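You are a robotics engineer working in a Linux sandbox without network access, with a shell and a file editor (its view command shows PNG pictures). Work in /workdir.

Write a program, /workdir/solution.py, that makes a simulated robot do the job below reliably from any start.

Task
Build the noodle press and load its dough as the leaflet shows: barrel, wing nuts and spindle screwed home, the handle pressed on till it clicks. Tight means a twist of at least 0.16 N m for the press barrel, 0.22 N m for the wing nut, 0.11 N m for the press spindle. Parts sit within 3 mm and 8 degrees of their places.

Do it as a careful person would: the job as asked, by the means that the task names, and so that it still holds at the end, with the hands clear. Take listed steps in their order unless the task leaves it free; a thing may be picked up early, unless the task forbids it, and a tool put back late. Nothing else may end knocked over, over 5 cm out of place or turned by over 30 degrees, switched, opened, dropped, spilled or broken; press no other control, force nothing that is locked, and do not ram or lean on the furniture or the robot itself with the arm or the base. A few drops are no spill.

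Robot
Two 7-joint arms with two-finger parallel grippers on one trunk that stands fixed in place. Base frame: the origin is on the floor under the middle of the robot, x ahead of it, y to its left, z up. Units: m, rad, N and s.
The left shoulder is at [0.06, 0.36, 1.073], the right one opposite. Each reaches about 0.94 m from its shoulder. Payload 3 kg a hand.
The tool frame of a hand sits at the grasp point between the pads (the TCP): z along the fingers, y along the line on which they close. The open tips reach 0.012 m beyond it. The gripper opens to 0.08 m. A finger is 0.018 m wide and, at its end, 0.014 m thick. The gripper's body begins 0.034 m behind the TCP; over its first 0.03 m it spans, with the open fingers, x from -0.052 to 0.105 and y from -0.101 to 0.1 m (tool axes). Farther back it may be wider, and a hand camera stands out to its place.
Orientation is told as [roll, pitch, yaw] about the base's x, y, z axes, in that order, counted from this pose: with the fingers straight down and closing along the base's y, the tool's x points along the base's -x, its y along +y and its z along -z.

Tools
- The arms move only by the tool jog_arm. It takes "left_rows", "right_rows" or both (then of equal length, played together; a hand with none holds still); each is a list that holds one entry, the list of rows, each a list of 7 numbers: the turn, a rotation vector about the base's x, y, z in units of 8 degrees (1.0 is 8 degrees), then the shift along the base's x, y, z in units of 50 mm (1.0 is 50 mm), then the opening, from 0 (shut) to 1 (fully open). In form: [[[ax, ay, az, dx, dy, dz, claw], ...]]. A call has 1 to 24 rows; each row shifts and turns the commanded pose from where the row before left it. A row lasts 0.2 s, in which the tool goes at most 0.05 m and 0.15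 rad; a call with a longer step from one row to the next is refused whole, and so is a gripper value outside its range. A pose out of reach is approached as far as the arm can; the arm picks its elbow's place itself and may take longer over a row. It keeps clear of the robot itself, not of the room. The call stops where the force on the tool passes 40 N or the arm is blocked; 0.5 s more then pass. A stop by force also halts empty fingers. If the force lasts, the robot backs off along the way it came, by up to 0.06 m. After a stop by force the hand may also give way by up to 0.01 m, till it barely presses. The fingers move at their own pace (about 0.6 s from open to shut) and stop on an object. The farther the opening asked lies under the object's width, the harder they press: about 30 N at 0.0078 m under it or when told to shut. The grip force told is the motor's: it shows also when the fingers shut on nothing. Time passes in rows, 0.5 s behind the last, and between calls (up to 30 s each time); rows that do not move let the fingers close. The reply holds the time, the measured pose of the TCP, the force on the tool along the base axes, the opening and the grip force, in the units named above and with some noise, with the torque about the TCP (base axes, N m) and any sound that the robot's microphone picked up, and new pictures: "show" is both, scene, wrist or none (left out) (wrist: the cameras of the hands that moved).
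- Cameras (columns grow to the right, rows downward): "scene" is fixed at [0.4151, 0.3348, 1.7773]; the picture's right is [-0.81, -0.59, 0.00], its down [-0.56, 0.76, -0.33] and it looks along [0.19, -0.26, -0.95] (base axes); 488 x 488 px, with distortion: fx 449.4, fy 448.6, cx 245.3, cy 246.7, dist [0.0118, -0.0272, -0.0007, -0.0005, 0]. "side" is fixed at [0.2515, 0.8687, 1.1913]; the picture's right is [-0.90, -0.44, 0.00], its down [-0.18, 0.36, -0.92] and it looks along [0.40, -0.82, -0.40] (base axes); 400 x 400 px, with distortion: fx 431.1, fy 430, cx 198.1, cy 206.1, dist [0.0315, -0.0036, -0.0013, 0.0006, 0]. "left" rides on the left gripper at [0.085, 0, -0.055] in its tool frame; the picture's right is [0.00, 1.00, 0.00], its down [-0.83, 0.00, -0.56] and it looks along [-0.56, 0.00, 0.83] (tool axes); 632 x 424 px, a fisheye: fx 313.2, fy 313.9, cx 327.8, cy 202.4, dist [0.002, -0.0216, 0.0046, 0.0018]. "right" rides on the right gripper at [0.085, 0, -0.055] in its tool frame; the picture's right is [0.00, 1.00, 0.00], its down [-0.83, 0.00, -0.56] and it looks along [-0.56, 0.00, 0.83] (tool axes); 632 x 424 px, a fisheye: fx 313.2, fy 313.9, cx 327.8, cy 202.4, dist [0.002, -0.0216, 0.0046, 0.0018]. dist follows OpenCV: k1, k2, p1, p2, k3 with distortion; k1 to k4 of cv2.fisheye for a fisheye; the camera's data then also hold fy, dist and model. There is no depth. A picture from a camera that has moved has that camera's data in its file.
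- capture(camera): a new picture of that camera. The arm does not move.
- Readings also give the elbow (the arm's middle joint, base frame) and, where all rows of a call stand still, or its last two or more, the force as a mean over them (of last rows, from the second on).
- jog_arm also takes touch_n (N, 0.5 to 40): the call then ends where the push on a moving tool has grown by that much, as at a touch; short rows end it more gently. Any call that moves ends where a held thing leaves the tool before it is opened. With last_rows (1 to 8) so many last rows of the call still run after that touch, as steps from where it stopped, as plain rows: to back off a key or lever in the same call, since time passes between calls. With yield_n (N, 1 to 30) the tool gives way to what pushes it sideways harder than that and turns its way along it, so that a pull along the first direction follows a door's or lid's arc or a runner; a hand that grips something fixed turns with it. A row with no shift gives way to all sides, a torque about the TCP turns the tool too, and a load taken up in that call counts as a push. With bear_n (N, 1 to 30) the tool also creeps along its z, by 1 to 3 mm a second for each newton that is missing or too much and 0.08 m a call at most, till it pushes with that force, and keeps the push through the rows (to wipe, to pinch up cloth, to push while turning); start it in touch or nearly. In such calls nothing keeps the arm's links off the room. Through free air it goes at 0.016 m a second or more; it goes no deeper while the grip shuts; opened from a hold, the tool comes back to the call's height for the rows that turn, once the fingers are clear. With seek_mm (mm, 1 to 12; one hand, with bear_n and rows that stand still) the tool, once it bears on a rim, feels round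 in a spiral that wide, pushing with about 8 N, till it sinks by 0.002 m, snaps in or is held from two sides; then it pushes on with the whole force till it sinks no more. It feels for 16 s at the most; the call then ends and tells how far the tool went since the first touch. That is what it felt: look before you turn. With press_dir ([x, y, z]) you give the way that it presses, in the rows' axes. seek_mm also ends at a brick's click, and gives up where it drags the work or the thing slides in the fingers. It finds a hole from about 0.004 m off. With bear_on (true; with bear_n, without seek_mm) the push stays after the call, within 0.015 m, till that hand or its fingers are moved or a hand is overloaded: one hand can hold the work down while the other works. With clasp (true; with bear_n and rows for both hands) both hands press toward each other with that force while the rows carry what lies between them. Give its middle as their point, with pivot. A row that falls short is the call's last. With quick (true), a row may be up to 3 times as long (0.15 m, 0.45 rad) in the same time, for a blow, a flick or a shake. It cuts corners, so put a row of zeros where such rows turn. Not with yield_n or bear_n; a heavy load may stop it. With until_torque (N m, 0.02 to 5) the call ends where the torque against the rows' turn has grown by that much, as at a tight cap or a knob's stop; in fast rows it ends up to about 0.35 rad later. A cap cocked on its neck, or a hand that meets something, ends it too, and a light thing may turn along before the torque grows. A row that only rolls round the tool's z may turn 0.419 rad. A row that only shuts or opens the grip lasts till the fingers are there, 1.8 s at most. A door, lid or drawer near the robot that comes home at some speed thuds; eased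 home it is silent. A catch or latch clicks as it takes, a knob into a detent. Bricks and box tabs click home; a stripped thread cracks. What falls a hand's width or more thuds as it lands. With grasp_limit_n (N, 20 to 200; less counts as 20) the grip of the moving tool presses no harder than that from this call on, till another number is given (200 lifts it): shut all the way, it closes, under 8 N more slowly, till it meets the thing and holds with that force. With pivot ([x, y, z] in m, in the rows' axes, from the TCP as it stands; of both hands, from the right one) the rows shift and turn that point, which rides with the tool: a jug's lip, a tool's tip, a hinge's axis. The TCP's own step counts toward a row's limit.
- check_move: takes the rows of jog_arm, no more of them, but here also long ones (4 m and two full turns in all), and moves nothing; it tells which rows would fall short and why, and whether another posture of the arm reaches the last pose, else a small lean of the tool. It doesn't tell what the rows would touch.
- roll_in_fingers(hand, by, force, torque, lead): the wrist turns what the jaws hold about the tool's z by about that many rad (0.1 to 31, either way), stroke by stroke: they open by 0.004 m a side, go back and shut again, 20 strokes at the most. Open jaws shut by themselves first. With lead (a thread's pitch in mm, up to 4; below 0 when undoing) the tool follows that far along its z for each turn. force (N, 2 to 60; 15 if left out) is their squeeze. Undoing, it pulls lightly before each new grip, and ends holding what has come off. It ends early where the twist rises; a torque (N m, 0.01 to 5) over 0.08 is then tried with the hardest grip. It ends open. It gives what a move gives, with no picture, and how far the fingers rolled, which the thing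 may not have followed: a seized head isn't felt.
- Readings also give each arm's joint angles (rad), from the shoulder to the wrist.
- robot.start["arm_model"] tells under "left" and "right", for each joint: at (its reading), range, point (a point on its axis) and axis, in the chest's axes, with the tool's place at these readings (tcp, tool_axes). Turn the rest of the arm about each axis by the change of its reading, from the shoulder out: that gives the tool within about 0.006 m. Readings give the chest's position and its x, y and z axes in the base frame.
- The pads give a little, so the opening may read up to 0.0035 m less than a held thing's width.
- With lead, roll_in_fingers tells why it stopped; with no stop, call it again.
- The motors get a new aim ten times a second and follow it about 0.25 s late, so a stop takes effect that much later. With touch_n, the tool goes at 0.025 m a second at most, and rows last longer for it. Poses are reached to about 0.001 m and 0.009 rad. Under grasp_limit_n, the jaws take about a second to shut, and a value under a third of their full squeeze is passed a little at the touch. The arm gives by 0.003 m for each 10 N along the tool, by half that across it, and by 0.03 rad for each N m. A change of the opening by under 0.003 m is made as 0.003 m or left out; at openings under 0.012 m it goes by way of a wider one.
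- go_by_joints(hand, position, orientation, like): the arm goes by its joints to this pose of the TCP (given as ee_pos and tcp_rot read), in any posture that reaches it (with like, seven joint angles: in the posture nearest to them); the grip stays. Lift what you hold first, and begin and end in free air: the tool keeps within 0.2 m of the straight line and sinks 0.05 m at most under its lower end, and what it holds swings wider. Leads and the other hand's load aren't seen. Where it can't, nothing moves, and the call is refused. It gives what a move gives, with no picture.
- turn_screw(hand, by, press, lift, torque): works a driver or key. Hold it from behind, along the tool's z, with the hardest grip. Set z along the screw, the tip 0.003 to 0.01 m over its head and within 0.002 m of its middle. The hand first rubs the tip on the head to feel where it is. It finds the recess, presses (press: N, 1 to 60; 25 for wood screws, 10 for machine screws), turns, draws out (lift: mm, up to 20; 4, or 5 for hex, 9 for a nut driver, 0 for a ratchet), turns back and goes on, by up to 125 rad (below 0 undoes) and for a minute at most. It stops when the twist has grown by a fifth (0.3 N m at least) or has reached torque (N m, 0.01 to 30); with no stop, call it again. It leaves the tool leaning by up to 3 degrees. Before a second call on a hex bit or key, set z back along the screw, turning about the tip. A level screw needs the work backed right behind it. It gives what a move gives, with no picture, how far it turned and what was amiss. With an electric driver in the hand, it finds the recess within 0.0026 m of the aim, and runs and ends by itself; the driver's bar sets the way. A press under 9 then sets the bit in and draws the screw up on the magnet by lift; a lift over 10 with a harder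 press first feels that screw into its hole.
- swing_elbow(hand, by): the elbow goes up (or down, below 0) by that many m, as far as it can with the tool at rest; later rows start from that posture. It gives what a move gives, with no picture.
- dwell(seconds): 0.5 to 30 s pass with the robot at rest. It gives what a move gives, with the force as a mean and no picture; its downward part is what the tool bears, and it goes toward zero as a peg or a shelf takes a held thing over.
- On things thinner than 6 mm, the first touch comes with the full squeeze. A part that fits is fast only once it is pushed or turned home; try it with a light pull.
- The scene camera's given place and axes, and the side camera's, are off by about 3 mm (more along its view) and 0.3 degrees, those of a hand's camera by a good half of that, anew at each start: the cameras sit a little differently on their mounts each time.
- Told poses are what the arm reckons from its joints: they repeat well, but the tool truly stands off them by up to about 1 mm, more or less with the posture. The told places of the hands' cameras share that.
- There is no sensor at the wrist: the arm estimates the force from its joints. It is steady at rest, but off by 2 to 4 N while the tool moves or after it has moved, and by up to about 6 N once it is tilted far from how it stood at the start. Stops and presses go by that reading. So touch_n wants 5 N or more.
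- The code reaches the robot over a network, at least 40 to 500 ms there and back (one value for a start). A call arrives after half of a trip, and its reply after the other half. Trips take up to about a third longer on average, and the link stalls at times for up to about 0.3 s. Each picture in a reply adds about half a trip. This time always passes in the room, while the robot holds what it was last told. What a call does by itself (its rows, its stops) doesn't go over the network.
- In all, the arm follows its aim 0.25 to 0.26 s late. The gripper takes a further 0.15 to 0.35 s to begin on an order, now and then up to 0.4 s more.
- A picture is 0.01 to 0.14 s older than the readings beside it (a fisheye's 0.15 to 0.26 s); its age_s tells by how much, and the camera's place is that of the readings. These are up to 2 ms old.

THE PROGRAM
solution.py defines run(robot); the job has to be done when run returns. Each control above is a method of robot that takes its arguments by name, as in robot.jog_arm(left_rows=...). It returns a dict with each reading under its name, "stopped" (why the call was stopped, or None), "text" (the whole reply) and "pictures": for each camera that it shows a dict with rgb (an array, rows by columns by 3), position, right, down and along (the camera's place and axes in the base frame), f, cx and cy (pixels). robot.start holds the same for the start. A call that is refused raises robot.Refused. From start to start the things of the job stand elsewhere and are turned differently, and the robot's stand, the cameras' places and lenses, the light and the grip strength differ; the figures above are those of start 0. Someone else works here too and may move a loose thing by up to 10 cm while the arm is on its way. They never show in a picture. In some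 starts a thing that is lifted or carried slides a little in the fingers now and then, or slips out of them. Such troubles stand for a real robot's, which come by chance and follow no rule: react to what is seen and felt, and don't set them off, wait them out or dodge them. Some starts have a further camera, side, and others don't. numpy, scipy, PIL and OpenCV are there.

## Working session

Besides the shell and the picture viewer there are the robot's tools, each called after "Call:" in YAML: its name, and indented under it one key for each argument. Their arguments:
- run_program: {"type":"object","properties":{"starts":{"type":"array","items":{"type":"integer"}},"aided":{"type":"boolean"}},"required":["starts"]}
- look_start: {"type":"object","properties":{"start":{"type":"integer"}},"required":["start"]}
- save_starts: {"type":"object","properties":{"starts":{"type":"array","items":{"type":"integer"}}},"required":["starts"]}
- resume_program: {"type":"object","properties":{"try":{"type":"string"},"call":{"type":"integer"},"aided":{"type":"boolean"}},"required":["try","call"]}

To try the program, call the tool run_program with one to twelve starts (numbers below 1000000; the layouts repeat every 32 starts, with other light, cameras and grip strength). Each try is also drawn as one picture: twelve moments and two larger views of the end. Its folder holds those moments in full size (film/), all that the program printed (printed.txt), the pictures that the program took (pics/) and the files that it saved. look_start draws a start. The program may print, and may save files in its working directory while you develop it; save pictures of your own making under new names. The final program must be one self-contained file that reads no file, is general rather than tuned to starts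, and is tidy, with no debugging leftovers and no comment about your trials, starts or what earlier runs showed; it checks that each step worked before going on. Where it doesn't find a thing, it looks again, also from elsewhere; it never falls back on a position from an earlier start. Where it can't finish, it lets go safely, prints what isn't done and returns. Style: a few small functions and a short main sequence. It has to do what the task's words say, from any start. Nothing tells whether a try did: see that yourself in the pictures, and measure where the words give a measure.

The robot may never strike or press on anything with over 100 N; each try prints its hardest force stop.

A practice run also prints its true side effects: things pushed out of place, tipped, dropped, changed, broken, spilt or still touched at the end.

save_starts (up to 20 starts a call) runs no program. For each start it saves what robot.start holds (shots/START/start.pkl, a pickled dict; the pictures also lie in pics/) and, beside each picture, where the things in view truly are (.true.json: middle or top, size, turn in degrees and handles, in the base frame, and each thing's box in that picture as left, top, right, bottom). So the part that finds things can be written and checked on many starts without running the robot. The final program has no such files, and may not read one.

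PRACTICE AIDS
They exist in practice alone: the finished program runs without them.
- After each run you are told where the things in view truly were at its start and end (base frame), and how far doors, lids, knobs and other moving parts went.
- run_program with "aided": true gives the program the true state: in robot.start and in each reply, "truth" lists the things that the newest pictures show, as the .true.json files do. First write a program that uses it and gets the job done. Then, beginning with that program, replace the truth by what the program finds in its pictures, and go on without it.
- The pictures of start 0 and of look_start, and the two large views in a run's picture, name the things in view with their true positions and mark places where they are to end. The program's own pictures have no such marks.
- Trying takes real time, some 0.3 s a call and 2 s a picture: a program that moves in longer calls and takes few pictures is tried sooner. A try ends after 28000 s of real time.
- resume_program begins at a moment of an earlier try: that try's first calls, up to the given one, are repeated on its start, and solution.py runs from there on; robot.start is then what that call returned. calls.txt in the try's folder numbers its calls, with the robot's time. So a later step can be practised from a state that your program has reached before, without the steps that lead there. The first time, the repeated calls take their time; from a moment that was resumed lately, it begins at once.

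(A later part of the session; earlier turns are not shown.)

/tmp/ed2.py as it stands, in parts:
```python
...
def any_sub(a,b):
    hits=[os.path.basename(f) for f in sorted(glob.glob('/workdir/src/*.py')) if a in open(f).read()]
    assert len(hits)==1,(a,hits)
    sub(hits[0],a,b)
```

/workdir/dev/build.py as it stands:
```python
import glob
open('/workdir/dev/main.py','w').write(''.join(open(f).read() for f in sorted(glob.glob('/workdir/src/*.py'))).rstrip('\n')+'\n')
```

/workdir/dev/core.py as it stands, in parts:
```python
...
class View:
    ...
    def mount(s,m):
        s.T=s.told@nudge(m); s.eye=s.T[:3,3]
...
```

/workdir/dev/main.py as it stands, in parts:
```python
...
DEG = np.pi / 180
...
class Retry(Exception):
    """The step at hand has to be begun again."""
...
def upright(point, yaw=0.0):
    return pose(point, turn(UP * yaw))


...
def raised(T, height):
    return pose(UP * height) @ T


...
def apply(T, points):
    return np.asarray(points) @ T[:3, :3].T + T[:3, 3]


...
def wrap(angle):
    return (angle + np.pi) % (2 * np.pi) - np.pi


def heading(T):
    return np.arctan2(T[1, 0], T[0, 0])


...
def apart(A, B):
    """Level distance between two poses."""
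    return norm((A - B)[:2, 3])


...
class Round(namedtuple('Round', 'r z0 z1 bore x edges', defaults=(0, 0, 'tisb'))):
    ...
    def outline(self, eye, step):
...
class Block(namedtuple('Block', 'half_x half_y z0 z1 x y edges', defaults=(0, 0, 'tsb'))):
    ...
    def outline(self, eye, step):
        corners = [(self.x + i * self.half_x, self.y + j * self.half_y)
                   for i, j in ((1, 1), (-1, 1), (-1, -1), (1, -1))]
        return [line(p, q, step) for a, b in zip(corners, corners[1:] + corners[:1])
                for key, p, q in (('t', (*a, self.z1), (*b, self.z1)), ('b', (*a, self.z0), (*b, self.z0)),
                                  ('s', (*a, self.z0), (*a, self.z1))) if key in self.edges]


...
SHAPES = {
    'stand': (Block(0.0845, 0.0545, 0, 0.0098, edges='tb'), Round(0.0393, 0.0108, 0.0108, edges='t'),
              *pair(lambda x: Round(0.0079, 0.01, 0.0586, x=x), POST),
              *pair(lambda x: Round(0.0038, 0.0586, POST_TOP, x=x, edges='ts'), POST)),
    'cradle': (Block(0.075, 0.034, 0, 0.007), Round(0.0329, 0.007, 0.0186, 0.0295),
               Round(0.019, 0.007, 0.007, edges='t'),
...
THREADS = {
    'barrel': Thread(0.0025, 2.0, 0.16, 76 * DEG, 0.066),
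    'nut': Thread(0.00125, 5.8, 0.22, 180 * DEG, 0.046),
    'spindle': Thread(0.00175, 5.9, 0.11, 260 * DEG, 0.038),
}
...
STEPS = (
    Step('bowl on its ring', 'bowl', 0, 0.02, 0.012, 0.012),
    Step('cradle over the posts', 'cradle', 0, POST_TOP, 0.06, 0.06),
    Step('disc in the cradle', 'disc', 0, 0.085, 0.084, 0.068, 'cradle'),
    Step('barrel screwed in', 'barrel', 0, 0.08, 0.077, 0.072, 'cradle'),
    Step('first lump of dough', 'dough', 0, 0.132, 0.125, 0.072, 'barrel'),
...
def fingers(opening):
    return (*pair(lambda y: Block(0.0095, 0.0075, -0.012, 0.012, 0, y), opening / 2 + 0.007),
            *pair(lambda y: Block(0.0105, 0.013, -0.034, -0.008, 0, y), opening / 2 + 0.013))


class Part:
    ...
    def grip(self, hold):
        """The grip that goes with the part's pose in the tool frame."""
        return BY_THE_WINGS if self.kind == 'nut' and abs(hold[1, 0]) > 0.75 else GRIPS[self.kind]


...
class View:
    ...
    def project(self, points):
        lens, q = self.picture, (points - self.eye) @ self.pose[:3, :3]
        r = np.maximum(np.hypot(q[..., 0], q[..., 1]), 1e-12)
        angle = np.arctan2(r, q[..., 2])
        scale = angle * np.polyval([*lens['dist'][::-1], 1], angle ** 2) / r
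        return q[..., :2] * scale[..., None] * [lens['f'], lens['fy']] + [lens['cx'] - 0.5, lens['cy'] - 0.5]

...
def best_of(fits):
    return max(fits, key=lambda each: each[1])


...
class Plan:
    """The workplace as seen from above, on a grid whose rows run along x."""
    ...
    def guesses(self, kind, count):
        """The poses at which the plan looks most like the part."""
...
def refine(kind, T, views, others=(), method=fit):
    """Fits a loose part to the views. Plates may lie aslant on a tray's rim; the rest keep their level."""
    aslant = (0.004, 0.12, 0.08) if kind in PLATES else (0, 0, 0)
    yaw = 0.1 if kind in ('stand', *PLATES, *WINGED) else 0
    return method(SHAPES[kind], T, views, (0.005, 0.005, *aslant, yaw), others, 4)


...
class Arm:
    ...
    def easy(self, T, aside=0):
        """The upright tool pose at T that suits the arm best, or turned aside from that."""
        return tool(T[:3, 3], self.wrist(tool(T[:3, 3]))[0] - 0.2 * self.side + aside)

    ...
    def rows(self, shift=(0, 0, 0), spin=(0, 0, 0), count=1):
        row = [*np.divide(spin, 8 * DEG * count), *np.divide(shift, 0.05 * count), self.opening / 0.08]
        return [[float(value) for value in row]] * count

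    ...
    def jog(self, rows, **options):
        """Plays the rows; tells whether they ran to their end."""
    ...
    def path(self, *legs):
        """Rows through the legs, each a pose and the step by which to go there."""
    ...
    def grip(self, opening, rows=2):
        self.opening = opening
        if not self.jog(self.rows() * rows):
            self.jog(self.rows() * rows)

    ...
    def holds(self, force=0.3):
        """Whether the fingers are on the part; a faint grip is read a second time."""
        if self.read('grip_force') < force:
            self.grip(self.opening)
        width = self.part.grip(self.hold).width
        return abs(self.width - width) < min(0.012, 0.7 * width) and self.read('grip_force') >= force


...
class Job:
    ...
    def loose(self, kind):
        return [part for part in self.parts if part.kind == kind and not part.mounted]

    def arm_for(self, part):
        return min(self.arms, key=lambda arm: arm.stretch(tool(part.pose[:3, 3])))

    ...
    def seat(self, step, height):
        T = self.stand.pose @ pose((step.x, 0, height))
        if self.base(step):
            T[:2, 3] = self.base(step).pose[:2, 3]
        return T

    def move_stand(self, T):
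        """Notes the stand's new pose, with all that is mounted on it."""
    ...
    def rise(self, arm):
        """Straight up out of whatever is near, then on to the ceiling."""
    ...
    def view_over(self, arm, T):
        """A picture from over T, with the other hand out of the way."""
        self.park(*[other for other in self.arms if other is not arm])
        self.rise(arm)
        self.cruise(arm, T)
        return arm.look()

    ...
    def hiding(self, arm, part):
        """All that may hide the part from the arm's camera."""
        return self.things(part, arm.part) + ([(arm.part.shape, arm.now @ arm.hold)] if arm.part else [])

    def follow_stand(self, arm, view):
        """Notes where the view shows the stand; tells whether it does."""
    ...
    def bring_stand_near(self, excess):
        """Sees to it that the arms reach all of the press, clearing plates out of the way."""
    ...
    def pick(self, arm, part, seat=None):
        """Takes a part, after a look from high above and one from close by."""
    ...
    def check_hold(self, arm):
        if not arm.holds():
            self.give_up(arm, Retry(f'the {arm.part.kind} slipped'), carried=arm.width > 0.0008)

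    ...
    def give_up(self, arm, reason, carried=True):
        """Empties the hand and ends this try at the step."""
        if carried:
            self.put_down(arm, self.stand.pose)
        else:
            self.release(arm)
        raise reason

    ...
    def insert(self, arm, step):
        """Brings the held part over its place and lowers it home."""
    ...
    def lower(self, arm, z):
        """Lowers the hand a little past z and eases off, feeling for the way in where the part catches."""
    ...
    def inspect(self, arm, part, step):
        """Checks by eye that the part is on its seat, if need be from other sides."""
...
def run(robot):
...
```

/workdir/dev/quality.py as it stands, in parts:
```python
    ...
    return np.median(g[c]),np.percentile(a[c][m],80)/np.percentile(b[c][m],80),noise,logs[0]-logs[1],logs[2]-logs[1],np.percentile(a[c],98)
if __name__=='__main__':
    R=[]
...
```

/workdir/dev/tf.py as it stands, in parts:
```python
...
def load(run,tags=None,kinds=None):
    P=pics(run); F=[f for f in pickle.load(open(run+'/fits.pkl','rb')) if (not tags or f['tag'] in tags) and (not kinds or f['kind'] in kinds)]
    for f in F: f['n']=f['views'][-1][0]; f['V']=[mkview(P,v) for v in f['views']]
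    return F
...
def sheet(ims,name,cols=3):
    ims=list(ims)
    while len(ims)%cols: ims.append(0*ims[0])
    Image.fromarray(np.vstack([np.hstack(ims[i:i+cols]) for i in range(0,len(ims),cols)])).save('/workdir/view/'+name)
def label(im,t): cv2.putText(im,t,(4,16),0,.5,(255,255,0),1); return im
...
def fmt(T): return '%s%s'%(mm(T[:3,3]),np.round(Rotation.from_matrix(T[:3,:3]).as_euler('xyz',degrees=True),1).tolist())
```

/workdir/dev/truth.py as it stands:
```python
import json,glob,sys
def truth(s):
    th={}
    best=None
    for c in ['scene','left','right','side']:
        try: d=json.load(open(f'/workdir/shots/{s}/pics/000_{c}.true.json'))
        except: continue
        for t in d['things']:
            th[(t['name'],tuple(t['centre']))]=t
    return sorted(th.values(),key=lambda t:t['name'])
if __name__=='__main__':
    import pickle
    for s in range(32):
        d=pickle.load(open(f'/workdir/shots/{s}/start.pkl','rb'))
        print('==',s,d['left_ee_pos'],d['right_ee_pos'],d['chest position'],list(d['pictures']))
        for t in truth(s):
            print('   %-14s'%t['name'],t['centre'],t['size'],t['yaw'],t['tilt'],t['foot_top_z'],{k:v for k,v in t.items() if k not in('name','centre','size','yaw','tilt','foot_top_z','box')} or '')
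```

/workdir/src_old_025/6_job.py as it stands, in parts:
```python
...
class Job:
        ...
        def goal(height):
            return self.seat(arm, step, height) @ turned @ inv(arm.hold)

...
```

View /workdir/view/n252.png

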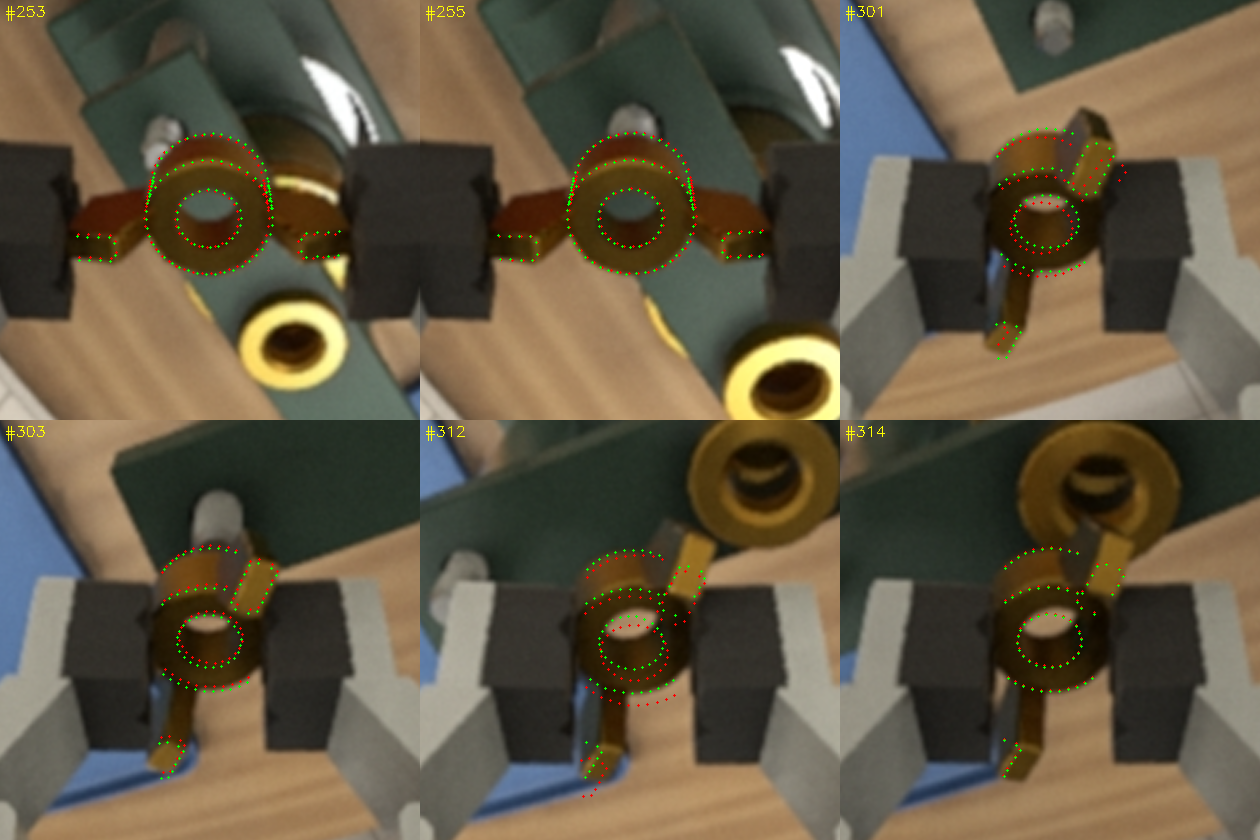

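```bash
cd /workdir; cat > /tmp/t252b.py <<'E'
import sys; sys.path.insert(0,'/workdir/dev')
from tf import *
F=[f for f in load('runs/038_start252',tags=['follow_stand']) if f['n'] in (301,303,312,314)]
ims=[]
for f in F:
    V=f['V'][0]; im=V.picture['rgb'].copy()
    print(f['n'],fmt(f['T0']),fmt(f['T']),round(f['score'],2),fmt(V.hand[1]))
    for T,col in ((f['T0'],(255,0,0)),(f['T'],(0,255,0))):
        for p in V.project(apply(T,V.outline(f['shape'],T,f['others'])[:,:3])): cv2.circle(im,tuple(np.round(p).astype(int).tolist()),1,col,-1)
    ims.append(label(im,'#%d'%f['n']))
sheet(ims,'n252b.png',2)
E
python3 /tmp/t252b.py;  python3 - <<'E'
import pickle,numpy as np
C=pickle.load(open('/workdir/runs/038_start252/calls.pkl','rb'))
for n,f,ch,k,r in C:
    if 303<=n<=321:
        if f=='capture': print(n,'capture'); continue
        print(n,ch,{a:(b if 'rows' not in a else len(b[0])) for a,b in k.items()},r['time'],r['right_ee_pos'],np.round(np.degrees(r['right_tcp_rot']),1),r['right_force'],r['right_gripper_width'],str(r['stopped'])[:60],[ (a,r[a]) for a in r if 'seek' in a or 'sank' in a or 'went' in a])
E
```

```text
301 [670.1, 38.2, 740.0][0.0, 0.0, 87.2] [669.9, 36.0, 740.0][0.0, 0.0, 87.3] 0.81 [673.4, 98.1, 1002.8][179.9, -19.8, -24.7]
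303 [669.9, 36.0, 740.0][0.0, 0.0, 87.3] [669.6, 36.3, 740.0][0.0, 0.0, 87.4] 0.8 [670.9, 96.7, 957.0][-177.5, -19.4, -24.6]
312 [669.6, 36.3, 740.0][0.0, 0.0, 87.4] [663.5, 29.6, 740.0][0.0, 0.0, 90.1] 0.47 [665.2, 102.4, 966.9][-176.8, -21.0, -23.9]
314 [663.5, 29.6, 740.0][0.0, 0.0, 90.1] [667.0, 28.4, 740.0][0.0, 0.0, 90.0] 0.46 [662.5, 89.2, 958.9][-178.4, -19.5, -24.6]
303 capture
304 ['insert'] {'right_rows': 3} 748.6 [0.6699, 0.0975, 0.9439] [ -2.5  19.4 155.4] [1.6, 1.2, 0.6] 0.0147 None []
305 ['lower'] {'right_rows': 9, 'touch_n': 6} 750.9 [0.6709, 0.0963, 0.9351] [ -2.7  19.5 155.3] [0.8, 0.2, 1.5] 0.0147 stopped in row 8 (right hand): the force on the tool changed []
306 ['lower'] {'right_rows': 5, 'touch_n': 6} 752.4 [0.6709, 0.0963, 0.9351] [ -2.7  19.5 155.3] [-1.6, -2.2, 2.0] 0.0147 stopped in row 4 (right hand): the force on the tool changed []
307 ['lower'] {'right_rows': 4, 'bear_n': 8, 'seek_mm': 3, 'press_dir': [0, 0, -1]} 758.4 [0.6707, 0.0966, 0.9351] [ -3.1  19.9 154.7] [1.7, 2.1, 0.3] 0.0147 stopped in row 4 (right hand): it sank and bears again, or i [('the right tool went since the first touch', [-0.0002, 0.0003, -0.0001])]
308 ['lower'] {'right_rows': 5, 'touch_n': 6} 759.9 [0.6707, 0.0966, 0.9351] [ -3.1  19.9 154.6] [1.1, 1.8, 0.4] 0.0147 stopped in row 4 (right hand): the force on the tool changed []
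309 ['lower'] {'right_rows': 4, 'bear_n': 8, 'seek_mm': 3, 'press_dir': [0, 0, -1]} 776.1 [0.6648, 0.1015, 0.9351] [ -3.2  20.9 156.2] [9.0, -7.3, 9.7] 0.0147 None [('the right tool went since the first touch', [-0.0061, 0.0049, -0.0001])]
310 ['lower'] {'right_rows': 5, 'touch_n': 6} 777.8 [0.6661, 0.1021, 0.9346] [ -3.1  21.  156.2] [3.8, 2.3, -0.2] 0.0147 stopped in row 4 (right hand): the force on the tool changed []
311 ['insert'] {'right_rows': 7} 780.2 [0.6652, 0.1024, 0.9669] [ -3.2  21.  156.1] [0.3, 0.4, -0.2] 0.0147 None []
312 capture
313 ['descend'] {'right_rows': 4} 783.6 [0.6625, 0.0892, 0.9589] [ -1.6  19.5 155.4] [0.4, 1.6, 0.6] 0.0147 None []
314 capture
315 ['insert'] {'right_rows': 3} 787.0 [0.6675, 0.0881, 0.9493] [ -1.6  19.5 155.4] [1.3, 1.1, 0.6] 0.0147 None []
316 ['lower'] {'right_rows': 9, 'touch_n': 6} 789.6 [0.6674, 0.0884, 0.9383] [ -1.7  19.7 155.4] [0.9, 0.8, -0.3] 0.0147 stopped in row 9 (right hand): the force on the tool changed []
317 ['grip'] {'right_rows': 2} 791.2 [0.6674, 0.0884, 0.9383] [ -1.7  19.7 155.4] [0.8, 0.9, -0.2] 0.0458 None []
318 ['square_up'] {'right_rows': 5} 792.9 [0.6674, 0.0878, 0.9322] [-3.00e-01  1.00e-01  1.55e+02] [0.5, 1.4, 0.3] 0.0458 None []
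319 ['square_up'] {'right_rows': 1} 793.9 [0.6672, 0.0884, 0.9318] [ 1.00e-01 -1.00e-01  1.55e+02] [1.1, 1.8, -0.2] 0.0458 None []
320 ['regrip'] {'right_rows': 4} 796.4 [0.6683, 0.0905, 0.9396] [ -0.4   0.3 155. ] [0.5, 2.7, 10.3] 0.0029 None []
321 ['rise'] {'right_rows': 7} 799.6 [0.6672, 0.0886, 0.9951] [ 2.000e-01 -1.000e-01  1.551e+02] [0.0, 0.9, -0.6] 0.0301 None []
```

View /workdir/view/n252b.png

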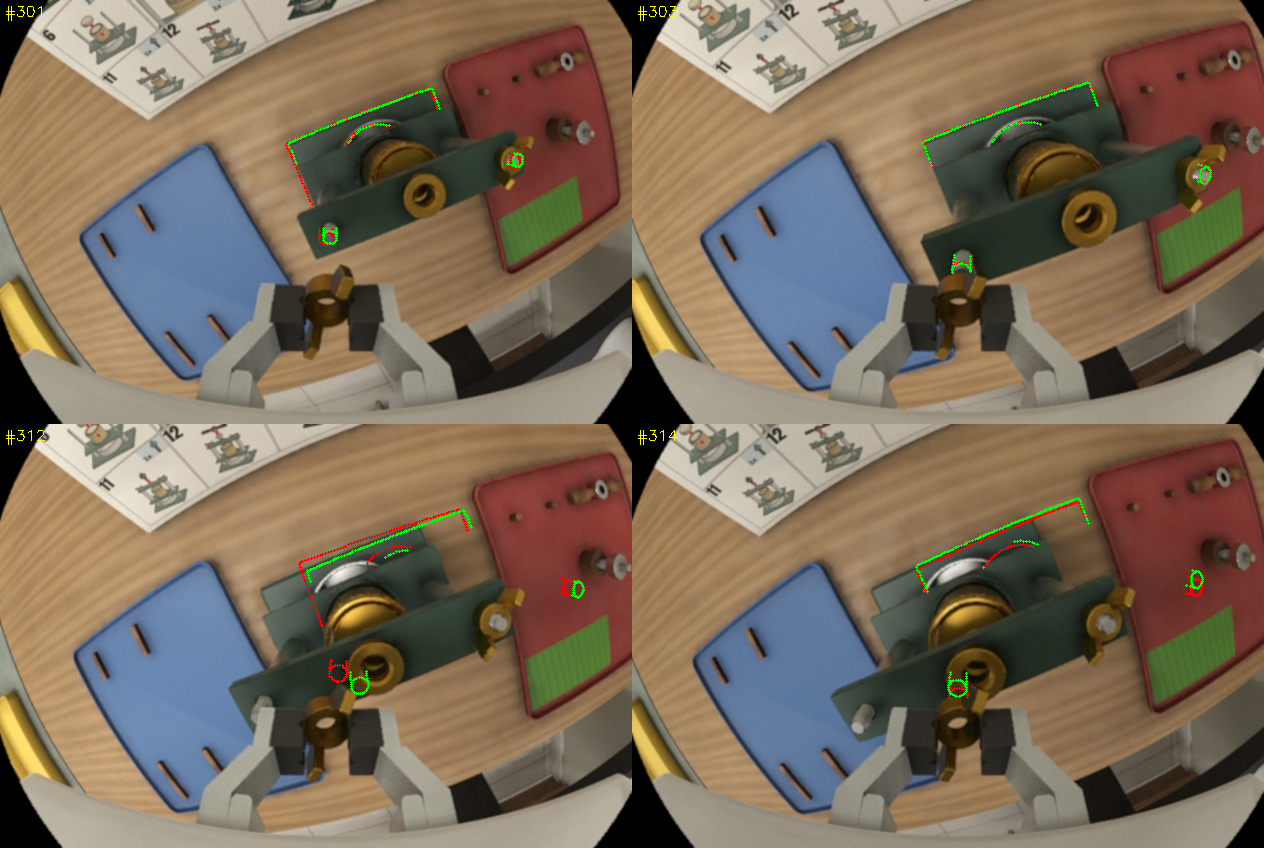

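```bash
cd /workdir
cat > /tmp/tfs.py <<'E'
import sys,glob,time; sys.path.insert(0,'/workdir/dev')
from tf import *
from multiprocessing import Pool
def one(run):
    out=[]
    try: F=load(run,tags=['follow_stand'])
    except Exception as e: return [run+' '+repr(e)[:50]]
    n=0
    for f in F:
        if f['score']>0.62: continue
        V=f['V'][0]; t=time.process_time(); best=(None,0); n+=1
        for _,g in Plan([V],.33,.33).guesses('stand',3):
            if abs(wrap(heading(g)-heading(f['T0'])))>np.pi/2: g=g@upright((0,0,0),np.pi)
            ch=g@inv(f['T0'])
            others=[(s,ch@T if apart(T,f['T0'])<.07 and T[2,3]<V.hand[1][2,3]-.0 and s in SHAPES.values() and apart(T,V.hand[1])+abs(T[2,3]-V.hand[1][2,3])>0 and i<len(f['others'])-(0) else T) for i,(s,T) in enumerate(f['others'])]
            T,sc=refine('stand',g,[V],others,search)
            if apart(T,f['T'])>.003 and sc>best[1]: best=(T,sc)
        if best[1]>f['score']-.12: out.append('%s #%d own %.2f other %.2f at %.0f mm, %.1fs'%(run[5:],f['n'],f['score'],best[1],1000*apart(best[0],f['T']),time.process_time()-t))
    sc=np.array([f['score'] for f in F])
    out.append('%s n=%d low=%d min %.2f med %.2f'%(run[5:],len(F),n,sc.min(),np.median(sc)))
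    return out
if __name__=='__main__':
    cv2.setNumThreads(1)
    with Pool(4) as p:
        for o in p.imap(one,sorted(glob.glob('runs/03[458]_start*'))): print('\n'.join(o))
E
nproc; time OMP_NUM_THREADS=1 python3 /tmp/tfs.py
```

```text
2
034_start119 n=39 low=4 min 0.39 med 0.67
034_start120 n=42 low=10 min 0.46 med 0.68
034_start147 #66 own 0.45 other 0.35 at 42 mm, 5.6s
034_start147 #301 own 0.57 other 0.48 at 39 mm, 3.3s
034_start147 n=43 low=13 min 0.45 med 0.67
034_start157 #46 own 0.38 other 0.31 at 42 mm, 6.0s
034_start157 n=43 low=16 min 0.38 med 0.65
035_start119 n=42 low=6 min 0.43 med 0.67
035_start2 #361 own 0.58 other 0.57 at 7 mm, 1.9s
035_start2 n=42 low=6 min 0.44 med 0.66
035_start21 #47 own 0.41 other 0.34 at 42 mm, 5.8s
035_start21 #273 own 0.58 other 0.46 at 42 mm, 2.7s
035_start21 n=42 low=11 min 0.41 med 0.65
035_start30 #247 own 0.60 other 0.72 at 3 mm, 1.3s
035_start30 #287 own 0.59 other 0.57 at 61 mm, 1.3s
035_start30 n=42 low=5 min 0.49 med 0.69
038_start235 n=42 low=5 min 0.41 med 0.67
038_start240 n=7 low=1 min 0.42 med 0.64
038_start241 #67 own 0.43 other 0.36 at 42 mm, 5.0s
038_start241 n=42 low=2 min 0.43 med 0.69
038_start244 #259 own 0.61 other 0.49 at 37 mm, 3.7s
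038_start244 n=42 low=8 min 0.49 med 0.67
038_start246 #46 own 0.36 other 0.30 at 42 mm, 4.8s
038_start246 n=7 low=2 min 0.36 med 0.64
038_start249 n=42 low=6 min 0.39 med 0.69
038_start251 n=5 low=1 min 0.47 med 0.64
038_start252 #291 own 0.62 other 0.53 at 27 mm, 2.6s
038_start252 #312 own 0.47 other 0.80 at 51 mm, 2.6s
038_start252 #314 own 0.46 other 0.72 at 52 mm, 2.4s
038_start252 n=37 low=8 min 0.46 med 0.67
real	3m1.495s
user	5m44.186s
sys	0m2.171s
```

```bash
cd /workdir; python3 - <<'E'
import pickle,glob,numpy as np
for f in sorted(glob.glob('runs/0[23]*/calls.pkl')):
    try: C=pickle.load(open(f,'rb'))
    except Exception as e: continue
    t=0
    for i,(n,fn,ch,k,r) in enumerate(C):
        if 'seek_mm' in k:
            h='left' if 'left_rows' in k else 'right'
            went=[r[a] for a in r if 'went' in a]
            print(f[5:-10],n,h,'%.0fs'%(r['time']-t),'z',r[h+'_ee_pos'][2],'w',r[h+'_gripper_width'],np.round(np.array(went)*1000,1).tolist(),str(r['stopped'])[20:110])
        t=r.get('time',t)
E
```

```text
025_start0 148 left 11s z 0.8488 w 0.0657 [[-0.5, 1.1, -80.6]] 
025_start0 567 right 17s z 0.8996 w 0.0175 [[-0.2, 0.9, -2.5]] 
025_start0 569 right 17s z 0.8981 w 0.0175 [[0.5, -1.0, -1.8]] 
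025_start0 571 right 17s z 0.8973 w 0.0175 [[-1.8, -0.6, -1.9]] 
025_start0 580 right 17s z 0.8976 w 0.0175 [[-0.7, 0.8, -1.7]] 
025_start0 582 right 17s z 0.8971 w 0.0175 [[-0.2, 0.6, -1.2]] 
025_start0 584 right 17s z 0.8972 w 0.0175 [[-0.5, 1.7, -1.3]] 
025_start0 593 right 17s z 0.8973 w 0.0175 [[1.4, -0.8, -1.9]] 
025_start0 595 right 17s z 0.8971 w 0.0175 [[1.6, -1.5, -1.4]] 
025_start0 597 right 17s z 0.8972 w 0.0175 [[1.8, -1.1, -1.2]] 
025_start0 646 right 17s z 0.8996 w 0.0175 [[0.2, -0.4, -4.4]] 
025_start0 648 right 17s z 0.8989 w 0.0175 [[0.8, -1.2, -2.4]] 
025_start0 650 right 17s z 0.8984 w 0.0175 [[-0.5, 1.4, -2.1]] 
025_start0 658 right 17s z 0.8969 w 0.0175 [[0.7, -0.9, -2.1]] 
025_start0 660 right 17s z 0.897 w 0.0175 [[0.7, -0.6, -1.8]] 
025_start0 662 right 17s z 0.8967 w 0.0175 [[0.2, 2.5, -1.4]] 
025_start0 670 right 17s z 0.8967 w 0.0175 [[0.3, 0.3, -1.8]] 
025_start0 672 right 17s z 0.8964 w 0.0175 [[0.9, -0.4, -2.1]] 
025_start0 674 right 17s z 0.8966 w 0.0175 [[-0.2, 0.1, -1.3]] 
025_start0 720 right 17s z 0.8988 w 0.0175 [[0.6, 0.0, -2.8]] 
025_start0 722 right 17s z 0.8985 w 0.0175 [[0.1, 0.1, -1.9]] 
025_start0 724 right 17s z 0.898 w 0.0175 [[-0.6, -0.9, -1.8]] 
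025_start0 733 right 17s z 0.8974 w 0.0175 [[0.5, 0.5, -2.4]] 
025_start0 735 right 17s z 0.8971 w 0.0175 [[0.3, 0.5, -1.5]] 
025_start0 737 right 17s z 0.8967 w 0.0175 [[-0.7, -1.7, -1.5]] 
025_start0 745 right 17s z 0.8973 w 0.0175 [[0.0, 1.0, -3.3]] 
025_start0 747 right 17s z 0.8974 w 0.0175 [[-0.7, -0.7, -1.2]] 
025_start0 749 right 17s z 0.8975 w 0.0175 [[0.7, 1.4, -1.3]] 
025_start0 794 right 17s z 0.8987 w 0.0175 [[-0.9, -0.6, -3.2]] 
025_start0 796 right 17s z 0.8981 w 0.0175 [[-0.1, -1.2, -1.5]] 
025_start0 798 right 17s z 0.8975 w 0.0175 [[0.1, -1.1, -1.9]] 
025_start0 807 right 17s z 0.897 w 0.0175 [[-0.3, 0.5, -2.5]] 
025_start0 809 right 17s z 0.8969 w 0.0175 [[0.5, 0.9, -1.2]] 
025_start0 811 right 17s z 0.897 w 0.0175 [[-1.4, 0.7, -0.9]] 
025_start0 819 right 17s z 0.8969 w 0.0175 [[-0.7, 0.1, -3.2]] 
025_start0 821 right 17s z 0.8966 w 0.0175 [[0.0, 0.0, -1.8]] 
025_start0 823 right 17s z 0.8973 w 0.0175 [[-0.5, 2.0, -0.8]] 
025_start0 869 right 17s z 0.8991 w 0.0175 [[0.4, 0.2, -5.3]] 
025_start0 871 right 17s z 0.8988 w 0.0175 [[0.7, 1.2, -1.7]] 
025_start0 873 right 17s z 0.8979 w 0.0175 [[-0.9, -1.7, -2.1]] 
025_start0 882 right 17s z 0.8969 w 0.0175 [[-0.1, 0.4, -4.5]] 
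025_start0 884 right 17s z 0.8967 w 0.0175 [[-0.1, 1.0, -2.2]] 
025_start0 886 right 17s z 0.8969 w 0.0175 [[-0.7, -0.4, -1.1]] 
025_start0 893 right 17s z 0.897 w 0.0175 [[-1.7, 0.0, -4.3]] 
025_start0 895 right 17s z 0.8969 w 0.0175 [[0.9, 0.9, -1.4]] 
025_start0 897 right 17s z 0.8968 w 0.0175 [[0.3, 1.3, -1.2]] 
025_start1 397 right 18s z 0.8974 w 0.0173 [[3.0, 0.4, -1.3]] 
025_start1 399 right 17s z 0.8963 w 0.0173 [[2.5, -0.4, -0.7]] 
025_start1 401 right 17s z 0.8957 w 0.0173 [[2.5, -2.2, -0.5]] 
025_start1 410 right 17s z 0.8957 w 0.0173 [[1.9, 2.1, -0.3]] 
025_start1 412 right 17s z 0.8948 w 0.0173 [[2.1, -2.0, -0.6]] 
025_start1 414 right 17s z 0.8944 w 0.0173 [[2.1, -2.6, -0.4]] 
025_start1 423 right 17s z 0.8945 w 0.0173 [[2.4, -1.9, -0.4]] 
025_start1 425 right 17s z 0.8946 w 0.0173 [[1.2, -1.3, 0.0]] 
025_start1 427 right 17s z 0.8943 w 0.0173 [[0.2, -3.9, 0.0]] 
025_start1 475 right 18s z 0.8975 w 0.0173 [[2.6, 1.9, -0.4]] 
025_start1 477 right 17s z 0.8959 w 0.0173 [[3.6, -2.2, -0.6]] 
025_start1 479 right 17s z 0.8956 w 0.0173 [[1.1, -1.5, -0.6]] 
025_start1 488 right 17s z 0.8955 w 0.0173 [[2.4, -1.8, -0.6]] 
025_start1 490 right 17s z 0.8948 w 0.0173 [[1.8, -1.6, -0.4]] 
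025_start1 492 right 17s z 0.8944 w 0.0173 [[1.7, -1.9, -0.4]] 
025_start1 501 right 17s z 0.8945 w 0.0173 [[3.6, -0.5, -0.7]] 
025_start1 503 right 18s z 0.8945 w 0.0173 [[0.4, -3.1, 0.1]] 
025_start1 505 right 17s z 0.8943 w 0.0173 [[2.5, -2.1, 0.0]] 
025_start1 551 left 17s z 0.8977 w 0.0173 [[5.8, 2.0, -1.2]] 
025_start1 553 left 17s z 0.8974 w 0.0173 [[-0.2, 0.6, -0.5]] 
025_start1 555 left 17s z 0.8968 w 0.0173 [[1.0, 0.0, -0.9]] 
025_start1 564 left 17s z 0.8962 w 0.0173 [[2.9, -0.4, -1.1]] 
025_start1 566 left 17s z 0.8956 w 0.0173 [[2.0, 1.4, -0.7]] 
025_start1 568 left 17s z 0.8957 w 0.0173 [[1.2, 0.1, -0.4]] 
025_start1 577 left 17s z 0.8964 w 0.0173 [[-1.0, -2.0, 0.0]] 
025_start1 579 left 17s z 0.8966 w 0.0173 [[4.0, 1.7, 0.0]] 
025_start1 581 left 18s z 0.8962 w 0.0173 [[1.8, -1.9, -0.1]] 
025_start1 648 right 17s z 0.8974 w 0.0173 [[1.9, 1.5, -1.1]] 
025_start1 650 right 17s z 0.8965 w 0.0173 [[2.5, 0.7, -0.7]] 
025_start1 652 right 17s z 0.8956 w 0.0173 [[2.3, -2.5, -0.7]] 
025_start1 661 right 17s z 0.896 w 0.0173 [[1.4, 2.2, 0.0]] 
025_start1 663 right 17s z 0.8946 w 0.0173 [[2.3, -2.2, -0.7]] 
025_start1 665 right 17s z 0.8947 w 0.0173 [[2.0, -1.6, 0.1]] 
025_start1 674 right 17s z 0.8943 w 0.0173 [[2.3, -1.4, 0.1]] 
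025_start1 676 right 17s z 0.8948 w 0.0173 [[2.7, 0.9, 0.4]] 
025_start1 678 right 17s z 0.8946 w 0.0173 [[2.4, 1.1, 0.4]] 
026_start0 80 left 13s z 0.8492 w 0.0657 [] 
026_start5 213 left 7s z 0.9228 w 0.0245 [[-1.4, -1.2, -0.1]] ft hand): it sank and bears again, or is held from two sides; the commanded pose is now th
026_start5 310 right 4s z 0.9324 w 0.0152 [[-1.8, 0.5, -0.2]] ght hand): it sank and bears again, or is held from two sides; the commanded pose is now t
026_start5 452 right 8s z 0.9685 w 0.0235 [[-1.0, -1.1, 0.3]] ght hand): it sank and bears again, or is held from two sides; the commanded pose is now t
029_start34 92 left 13s z 0.8484 w 0.0646 [] 
029_start58 247 left 4s z 0.9393 w 0.0252 [[-1.4, -2.2, -8.7]] ft hand): it sank and bears again, or is held from two sides; the commanded pose is now th
029_start58 249 left 6s z 0.9333 w 0.0252 [[2.6, 0.4, -6.1]] ft hand): it sank and bears again, or is held from two sides; the commanded pose is now th
029_start58 401 right 3s z 0.9675 w 0.0231 [[-0.3, -0.7, -9.3]] ght hand): it sank and bears again, or is held from two sides; the commanded pose is now t
033_start126 88 left 13s z 0.8459 w 0.0657 [] 
033_start149 67 left 13s z 0.8545 w 0.0658 [] 
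033_start149 69 left 18s z 0.8208 w 0.0658 [[0.4, 1.2, 0.0]] 
033_start149 182 left 6s z 0.925 w 0.0245 [[0.9, 0.0, -21.1]] ft hand): it sank and bears again, or is held from two sides; the commanded pose is now th
033_start34 184 right 17s z 0.8983 w 0.0162 [[0.7, 2.6, -0.8]] ght hand): it sank and bears again, or is held from two sides; the commanded pose is now t
034_start119 69 left 10s z 0.8486 w 0.0658 [[1.0, -0.3, -80.6]] 
034_start119 72 left 17s z 0.8216 w 0.0658 [[-3.1, 0.4, -1.5]] 
034_start120 245 left 5s z 0.9238 w 0.0248 [[0.0, 1.3, -5.7]] ft hand): it sank and bears again, or is held from two sides; the commanded pose is now th
034_start157 68 left 3s z 0.9355 w 0.0656 [[2.3, -2.4, -7.1]] ft hand): it sank and bears again, or is held from two sides; the commanded pose is now th
034_start157 70 left 8s z 0.9341 w 0.0656 [[0.2, 0.4, -1.6]] ft hand): it sank and bears again, or is held from two sides; the commanded pose is now th
034_start157 79 left 14s z 0.8237 w 0.065 [[1.1, 0.6, -21.8]] ft hand): it sank and bears again, or is held from two sides; the commanded pose is now th
035_start119 386 right 4s z 0.9668 w 0.0235 [[1.1, -2.4, -12.6]] ght hand): it sank and bears again, or is held from two sides; the commanded pose is now t
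038_start235 110 left 10s z 0.8461 w 0.0658 [[1.0, -1.1, -78.6]] 
038_start252 307 right 6s z 0.9351 w 0.0147 [[-0.2, 0.3, -0.1]] ght hand): it sank and bears again, or is held from two sides; the commanded pose is now t
038_start252 309 right 16s z 0.9351 w 0.0147 [[-6.1, 4.9, -0.1]] 
```

```bash
cd /workdir; cat /tmp/ed2.py /tmp/ed.py; cat dev/mock.py
```

```text
import sys; sys.path.insert(0,'/tmp')
from ed import sub
import glob, os
def any_sub(a,b):
    hits=[os.path.basename(f) for f in sorted(glob.glob('/workdir/src/*.py')) if a in open(f).read()]
    assert len(hits)==1,(a,hits)
    sub(hits[0],a,b)
import re
def sub(f,a,b):
    p='/workdir/src/'+f; s=open(p).read(); assert s.count(a)==1,(f,a,s.count(a)); open(p,'w').write(s.replace(a,b))
"""Kinematic mock: catches Python errors on the main path and on retry paths."""
import sys,pickle,os,time
sys.path.insert(0,'/workdir/dev')
import main as M
from main import *
import tfind
s=int(sys.argv[1]); FAIL=sys.argv[2:]; V=os.environ.get('V')
class Rob:
    class Refused(Exception): pass
    def __init__(r):
        r.start=pickle.load(open('/workdir/shots/0/start.pkl','rb')); r.st={k:v for k,v in r.start.items() if k!='pictures'}; r.t=0; r.n=0; r.job=None; r.turned=0
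    def T(r,h): return tool(r.st[h+'_ee_pos'],*r.st[h+'_tcp_rot'][::-1])
    def put(r,h,T): r.st[h+'_ee_pos']=T[:3,3].tolist(); r.st[h+'_tcp_rot']=tool_angles(T).tolist()
    def rep(r,**k): r.n+=1; r.t+=.3; return {**r.st,'time':r.t,'stopped':None,**k}
    def jog_arm(r,**k):
        stop=None; heard=None
        for a in r.job.arms:
            h=a.name
            if h+'_rows' not in k: continue
            rows=k[h+'_rows'][0]; assert 1<=len(rows)<=24,len(rows); T=r.T(h)
            for row in rows:
                sp,sh=np.array(row[:3])*8*DEG,np.array(row[3:6])*.05
                pure=norm(sh)==0 and norm(np.cross(unit(sp),T[:3,2]))<.08
                assert norm(sh)<=.05 and norm(sp)<=(.419 if pure else .15),(row,T); assert 0<=row[6]<=1
                if 'until_torque' in k:
                    kind=a.part.kind
                    if r.turned+norm(sp)>THREADS[kind].turns*2*np.pi+.3: stop='torque'; break
                    r.turned+=norm(sp)
                T=pose(T[:3,3]+sh,turn(sp)@T[:3,:3]); r.t+=max(.2,norm(sh)/.025*('touch_n' in k))
            r.put(h,T); o=rows[-1][6]*.08
            w=a.part.grip(a.hold).width if a.part else .007
            r.st[h+'_gripper_width']=max(o,w); r.st[h+'_grip_force']=30. if o<=w else 0.
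            if not a.part: r.turned=0 if len(k)==1 and r.job.arms[0].part is None and r.job.arms[1].part is None else r.turned
            if 'bear_n' in k: heard='snap'
        r.t+=.5
        return r.rep(stopped=stop,heard=heard)
    def go_by_joints(r,hand,position,orientation,like):
        a=[a for a in r.job.arms if a.name==hand][0]; T=tool(position,*orientation[::-1]); assert a.stretch(T)<.716,(a.stretch(T),position); assert -3.65<like[-1]<2.08,like
        r.put(hand,T); r.t+=2.5; return r.rep()
    def capture(r,camera):
        p=dict(r.start['pictures'][camera]); T=r.T(camera); p['position']=apply(T,[.085,0,-.055]); A=T[:3,:3]
        p['right'],p['down'],p['along']=A@[0,1,0],A@[-.83,0,-.56],A@[-.56,0,.83]; r.t+=.3
        return r.rep(pictures={camera:p})
rob=Rob()
init=M.Job.__init__
def i2(self,robot): init(self,robot); rob.job=self
M.Job.__init__=i2
cnt={}
def adj(shape,views,place,slack,others=(),start=3):
    x=np.zeros(len(slack)); place(x); f=sys._getframe(); names=[]
    while f: names.append(f.f_code.co_name); f=f.f_back
    kind=[k for k in SHAPES if SHAPES[k]==shape][0]
    for key in FAIL:
        tag,k,n=key.split(':')
        if tag in names and k==kind:
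            cnt[key]=cnt.get(key,0)+1
            if cnt[key]<=int(n): return x,.05
    return x,.8
M.adjust=adj
from truth import truth
TR=truth(s); P=[]; TRAYS=[]; KIND={v:k for k,v in tfind.NAME.items()}
for t in TR:
    if t['name'] in KIND: P.append((KIND[t['name']],upright(t['centre'],t['yaw']*DEG)@nudge([0,0,0,t['tilt']*DEG*(t['tilt']>15),0,0])@pose((0,0,-t['size'][2]/2))))
    else: TRAYS.append(((Block(t['size'][0]/2,t['size'][1]/2,0,.01),),upright([*t['centre'][:2],.74],t['yaw']*DEG)))
D=dict(P); F=upright(D['barrel'][:3,3]*[1,1,0]+[0,0,.74],heading(D['barrel'])); q=apply(inv(F),[D[k][:3,3] for k in('bowl','barrel','disc')]); lo,hi=q.min(0)-.06,q.max(0)+.06
TRAYS.append(((Block(*(hi-lo)[:2]/2,0,.01,*(hi+lo)[:2]/2),),F))
class Tab:
    def __init__(s,*a): s.things=[(p.shape[:1],p.pose,p) for p in rob.job.parts if p.kind in PLATES+('stand',)]
    def room(s,lifted=()):
        th=TRAYS+[(a,b) for a,b,p in s.things if p not in lifted]
        return lambda pts: min(min(distance(sh,T,np.c_[pts[:,:2],pts[:,0]*0+T[2,3]+.003]).min() for sh,T in th),pts[:,0].min()-.33)
M.Table=Tab
M.refine_turned=lambda kind,T,views,others=():M.refine(kind,T,views,others)
def rec(kinds,plans,known,least):
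    out=[]; kinds=list(kinds); job=rob.job
    for k,T in P:
        if k in kinds:
            kinds.remove(k); out.append(Part(k,job.stand.pose if k=='stand' and job.stand else getattr(job,'last',{}).get(k,T) if k in PLATES else T))
    return out
sv=M.Job.survey
def s2(self,w=True,with_stand=None):
    self.last={p.kind:p.pose for p in self.parts}; sv(self,w if with_stand is None else with_stand)
M.Job.survey=s2
M.recognise=rec
do=M.Job.do
def d2(self,step):
    t,c=rob.t,time.process_time(); rob.turned=0; do(self,step); V and print('%s %.0f+%.1f'%(step.kind,rob.t-t,time.process_time()-c),end=' | ')
M.Job.do=d2
G=os.environ.get('G'); cl=M.Job.close
def c2(self,a):
    p=a.part; T=a.now; th=self.things(p)
    b=min(gap(BODY,T,th+[(p.shape,p.pose)]),apply(T,skeleton(BODY))[:,2].min()-TABLE-.013); f=gap(fingers(p.grip(a.hold).opening),T,th+self.rests); lean=np.arccos(min(1,-T[2,2]))/DEG
    if G and (b<.015 or f<.005 or lean>3): print('%s b%.0f f%.0f lean%.0f rel%.0f;'%(p.kind,b*1e3,f*1e3,lean,np.arccos(min(1,-(inv(p.pose)@T)[2,2]))/DEG),end=' ')
    return cl(self,a)
M.Job.close=c2
rl=M.Job.release
def r2(self,a):
    p=a.part; T=a.now; th=self.things(p); b=gap(BODY,T,th); lean=np.arccos(min(1,-T[2,2]))/DEG
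    if G and (b<.008 and p.kind not in('barrel','spacer') or lean>3): print('REL %s b%.0f lean%.0f;'%(p.kind,b*1e3,lean),end=' ')
    return rl(self,a)
M.Job.release=r2
M.run(rob); print(s,rob.n,'calls','%.0f s'%rob.t,np.round((rob.job.stand.pose-D['stand'])[:2,3],2))
```

```bash
cd /workdir; grep -h "close True w 0.00" runs/0[23]*/log.txt | awk '{print $7}' | sort | uniq -c; cat > /tmp/e1.py <<'E'
import sys; sys.path.insert(0,'/tmp')
from ed2 import any_sub
any_sub("""        if score < SEEN:
            known = self.stand.pose
            for _, guess in Plan([view], 0.33, 0.33).guesses('stand', 3):
                self.move_stand(guess)
                T, score = best_of([(T, score), refine('stand', guess, [view], self.hiding(arm, self.stand), search)])
                self.move_stand(known)
""","""        if score < SURE:
            known = self.stand.pose
            for _, guess in Plan([view], 0.33, 0.33).guesses('stand', 3):
                self.move_stand(guess)
                other = refine('stand', guess, [view], self.hiding(arm, self.stand), search)
                T, score = other if other[1] > score + 0.15 else (T, score)
                self.move_stand(known)
""")
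any_sub("""SEEN = 0.3
""","")
any_sub("        if best[1] > 0.55:","        if best[1] > SURE:")
any_sub("""# ---------------------------------------------------------------- seeing

""","""# ---------------------------------------------------------------- seeing

# The shares of a fitted outline that have to lie on edges for a part to count as seen, and as surely seen.
SEEN, SURE = 0.3, 0.55


""")
any_sub("""        self.steps, self.rests, self.failed_grips = list(STEPS), [], []
""","""        self.steps, self.rests, self.failed_grips, self.slipped = list(STEPS), [], [], None
""")
any_sub("""    def check_hold(self, arm):
        if not arm.holds():
            self.give_up(arm, Retry(f'the {arm.part.kind} slipped'), carried=arm.width > 0.0008)

    def release(self, arm):
        arm.opening, arm.part = arm.part.grip(arm.hold).opening, None
        self.rise(arm)
""","""    def check_hold(self, arm, step=None):
        \"\"\"Ends the try if the part has left the fingers. The step is given once the part is over its seat.\"\"\"
        if not arm.holds():
            self.slipped = step or self.slipped
            self.give_up(arm, Retry(f'the {arm.part.kind} slipped'), carried=not step and not arm.shut)

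    def release(self, arm):
        \"\"\"Lets go and rises. Empty fingers stay shut, lest they open inside something.\"\"\"
        if not arm.shut:
            arm.opening = arm.part.grip(arm.hold).opening
        arm.part = None
        self.rise(arm)
""")
any_sub("""    def wrist(self, T):""","""    @property
    def shut(self):
        return self.width < 0.0008

    def wrist(self, T):""")
any_sub("""        self.check_hold(arm)
        view, base""","""        self.check_hold(arm, step)
        view, base""")
any_sub("if self.lower(arm, goal(step.stop)[2, 3]):","if self.lower(arm, step, goal(step.stop)[2, 3]):")
any_sub("def lower(self, arm, z):","def lower(self, arm, step, z):")
any_sub("""        seeks_left = 2
        for _ in range(8):
            now = arm.aimed
""","""        caught = np.inf
        for _ in range(8):
            self.check_hold(arm, step)
            now = arm.aimed
""")
any_sub("""(raised(now, -depth), step) for depth, step in""","""(raised(now, -depth), pace) for depth, pace in""")
any_sub("""                if arm.part.kind == 'dough' or not seeks_left or not arm.holds():
                    break
                arm.jog(arm.rows() * 4, bear_n=8, seek_mm=3, press_dir=[0, 0, -1])
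                seeks_left -= 1
""","""                if step.kind == 'dough' or now[2, 3] > caught - 0.0015:
                    break
                arm.jog(arm.rows() * 4, bear_n=8, seek_mm=3, press_dir=[0, 0, -1])
                caught = now[2, 3]
""")
any_sub("""    def do(self, step):
        parts = self.loose(step.kind)
        if len(parts) < sum(other.kind == step.kind for other in self.steps):
            raise Retry(f'a {step.kind} is not to be seen')
        part, arm = parts[0], self.arm_for(parts[0])
        self.bring_stand_near(0.007)
        self.pick(arm, part, self.seat(step, step.stop))
        arm.clicked = False
        self.insert(arm, step)
        if""","""    def mount(self, arm, part, step):
        self.bring_stand_near(0.007)
        self.pick(arm, part, self.seat(step, step.stop))
        arm.clicked = False
        self.insert(arm, step)
        self.slipped = None
        if""")
any_sub("""        self.release(arm)
        self.inspect(arm, part, step)
        self.steps.remove(step)
""","""        self.release(arm)

    def recover(self, step):
        \"\"\"Deals with a part that slipped over its seat and lies nowhere else. Most slide home by
        themselves; the others are taken from there.\"\"\"
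        part = Part(step.kind, self.seat(step, step.stop))
        arm = self.arm_for(part)
        self.follow_stand(arm, self.view_over(arm, arm.easy(part.pose)))
        part.pose = self.seat(step, step.stop)
        self.parts.append(part)
        if step.kind in ('bowl', *THREADS, 'handle'):
            self.mount(arm, part, step)
        self.inspect(arm, part, step)

    def do(self, step):
        parts = self.loose(step.kind)
        if len(parts) == sum(other.kind == step.kind for other in self.steps):
            arm = self.arm_for(parts[0])
            self.mount(arm, parts[0], step)
            self.inspect(arm, parts[0], step)
        elif step is self.slipped:
            self.recover(step)
        else:
            raise Retry(f'a {step.kind} is not to be seen')
        self.steps.remove(step)
""")
any_sub("""    if part.kind in THREADS:
        across""","""    if part.kind == 'nut' and hold[2, 2] > -np.cos(8 * DEG):
        return np.inf, None
    if part.kind in THREADS:
        across""")
any_sub("""turned on its seat as suits the hand that holds it.\"\"\"""","""turned on its seat as suits the hand that holds it.
    A nut that is held aslant cannot be measured well enough.\"\"\"""")
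E
python3 /tmp/e1.py && python3 dev/build.py && sed -i 's/wrapm(.lower.,after=lambda j,r,a,z:/wrapm("lower",after=lambda j,r,a,s,z:/' dev/spy.py && grep -n lower dev/spy.py | cut -c1-100; G=1 python3 dev/mock.py 31; grep -n "^SURVEYS" -A6 dev/main.py
```

```text
      3 0.0019
      7 0.0020
      4 0.0022
      2 0.0023
      1 0.0024
      3 0.0025
      1 0.0026
      1 0.0027
      2 0.0028
      1 0.0029
      2 0.0030
      1 0.0033
      2 g
65:wrapm("lower",after=lambda j,r,a,s,z:'%s %s F %s'%(r,rel(j,a),a.read('force').tolist()))
The press is built and loaded.
31 350 calls 783 s [0. 0.]
860:SURVEYS = ([(x, 0.3, -0.22, 0) for x in (0.79, 0.635, 0.48, 0.36)],
861-           [(x, 0.4, -0.16, -80 * DEG) for x in (0.8, 0.62, 0.44)])
862-
863-
864-class Job:
865-    def __init__(self, robot):
866-        self.robot, self.arms = robot, (Arm(robot, 'left'), Arm(robot, 'right'))
```

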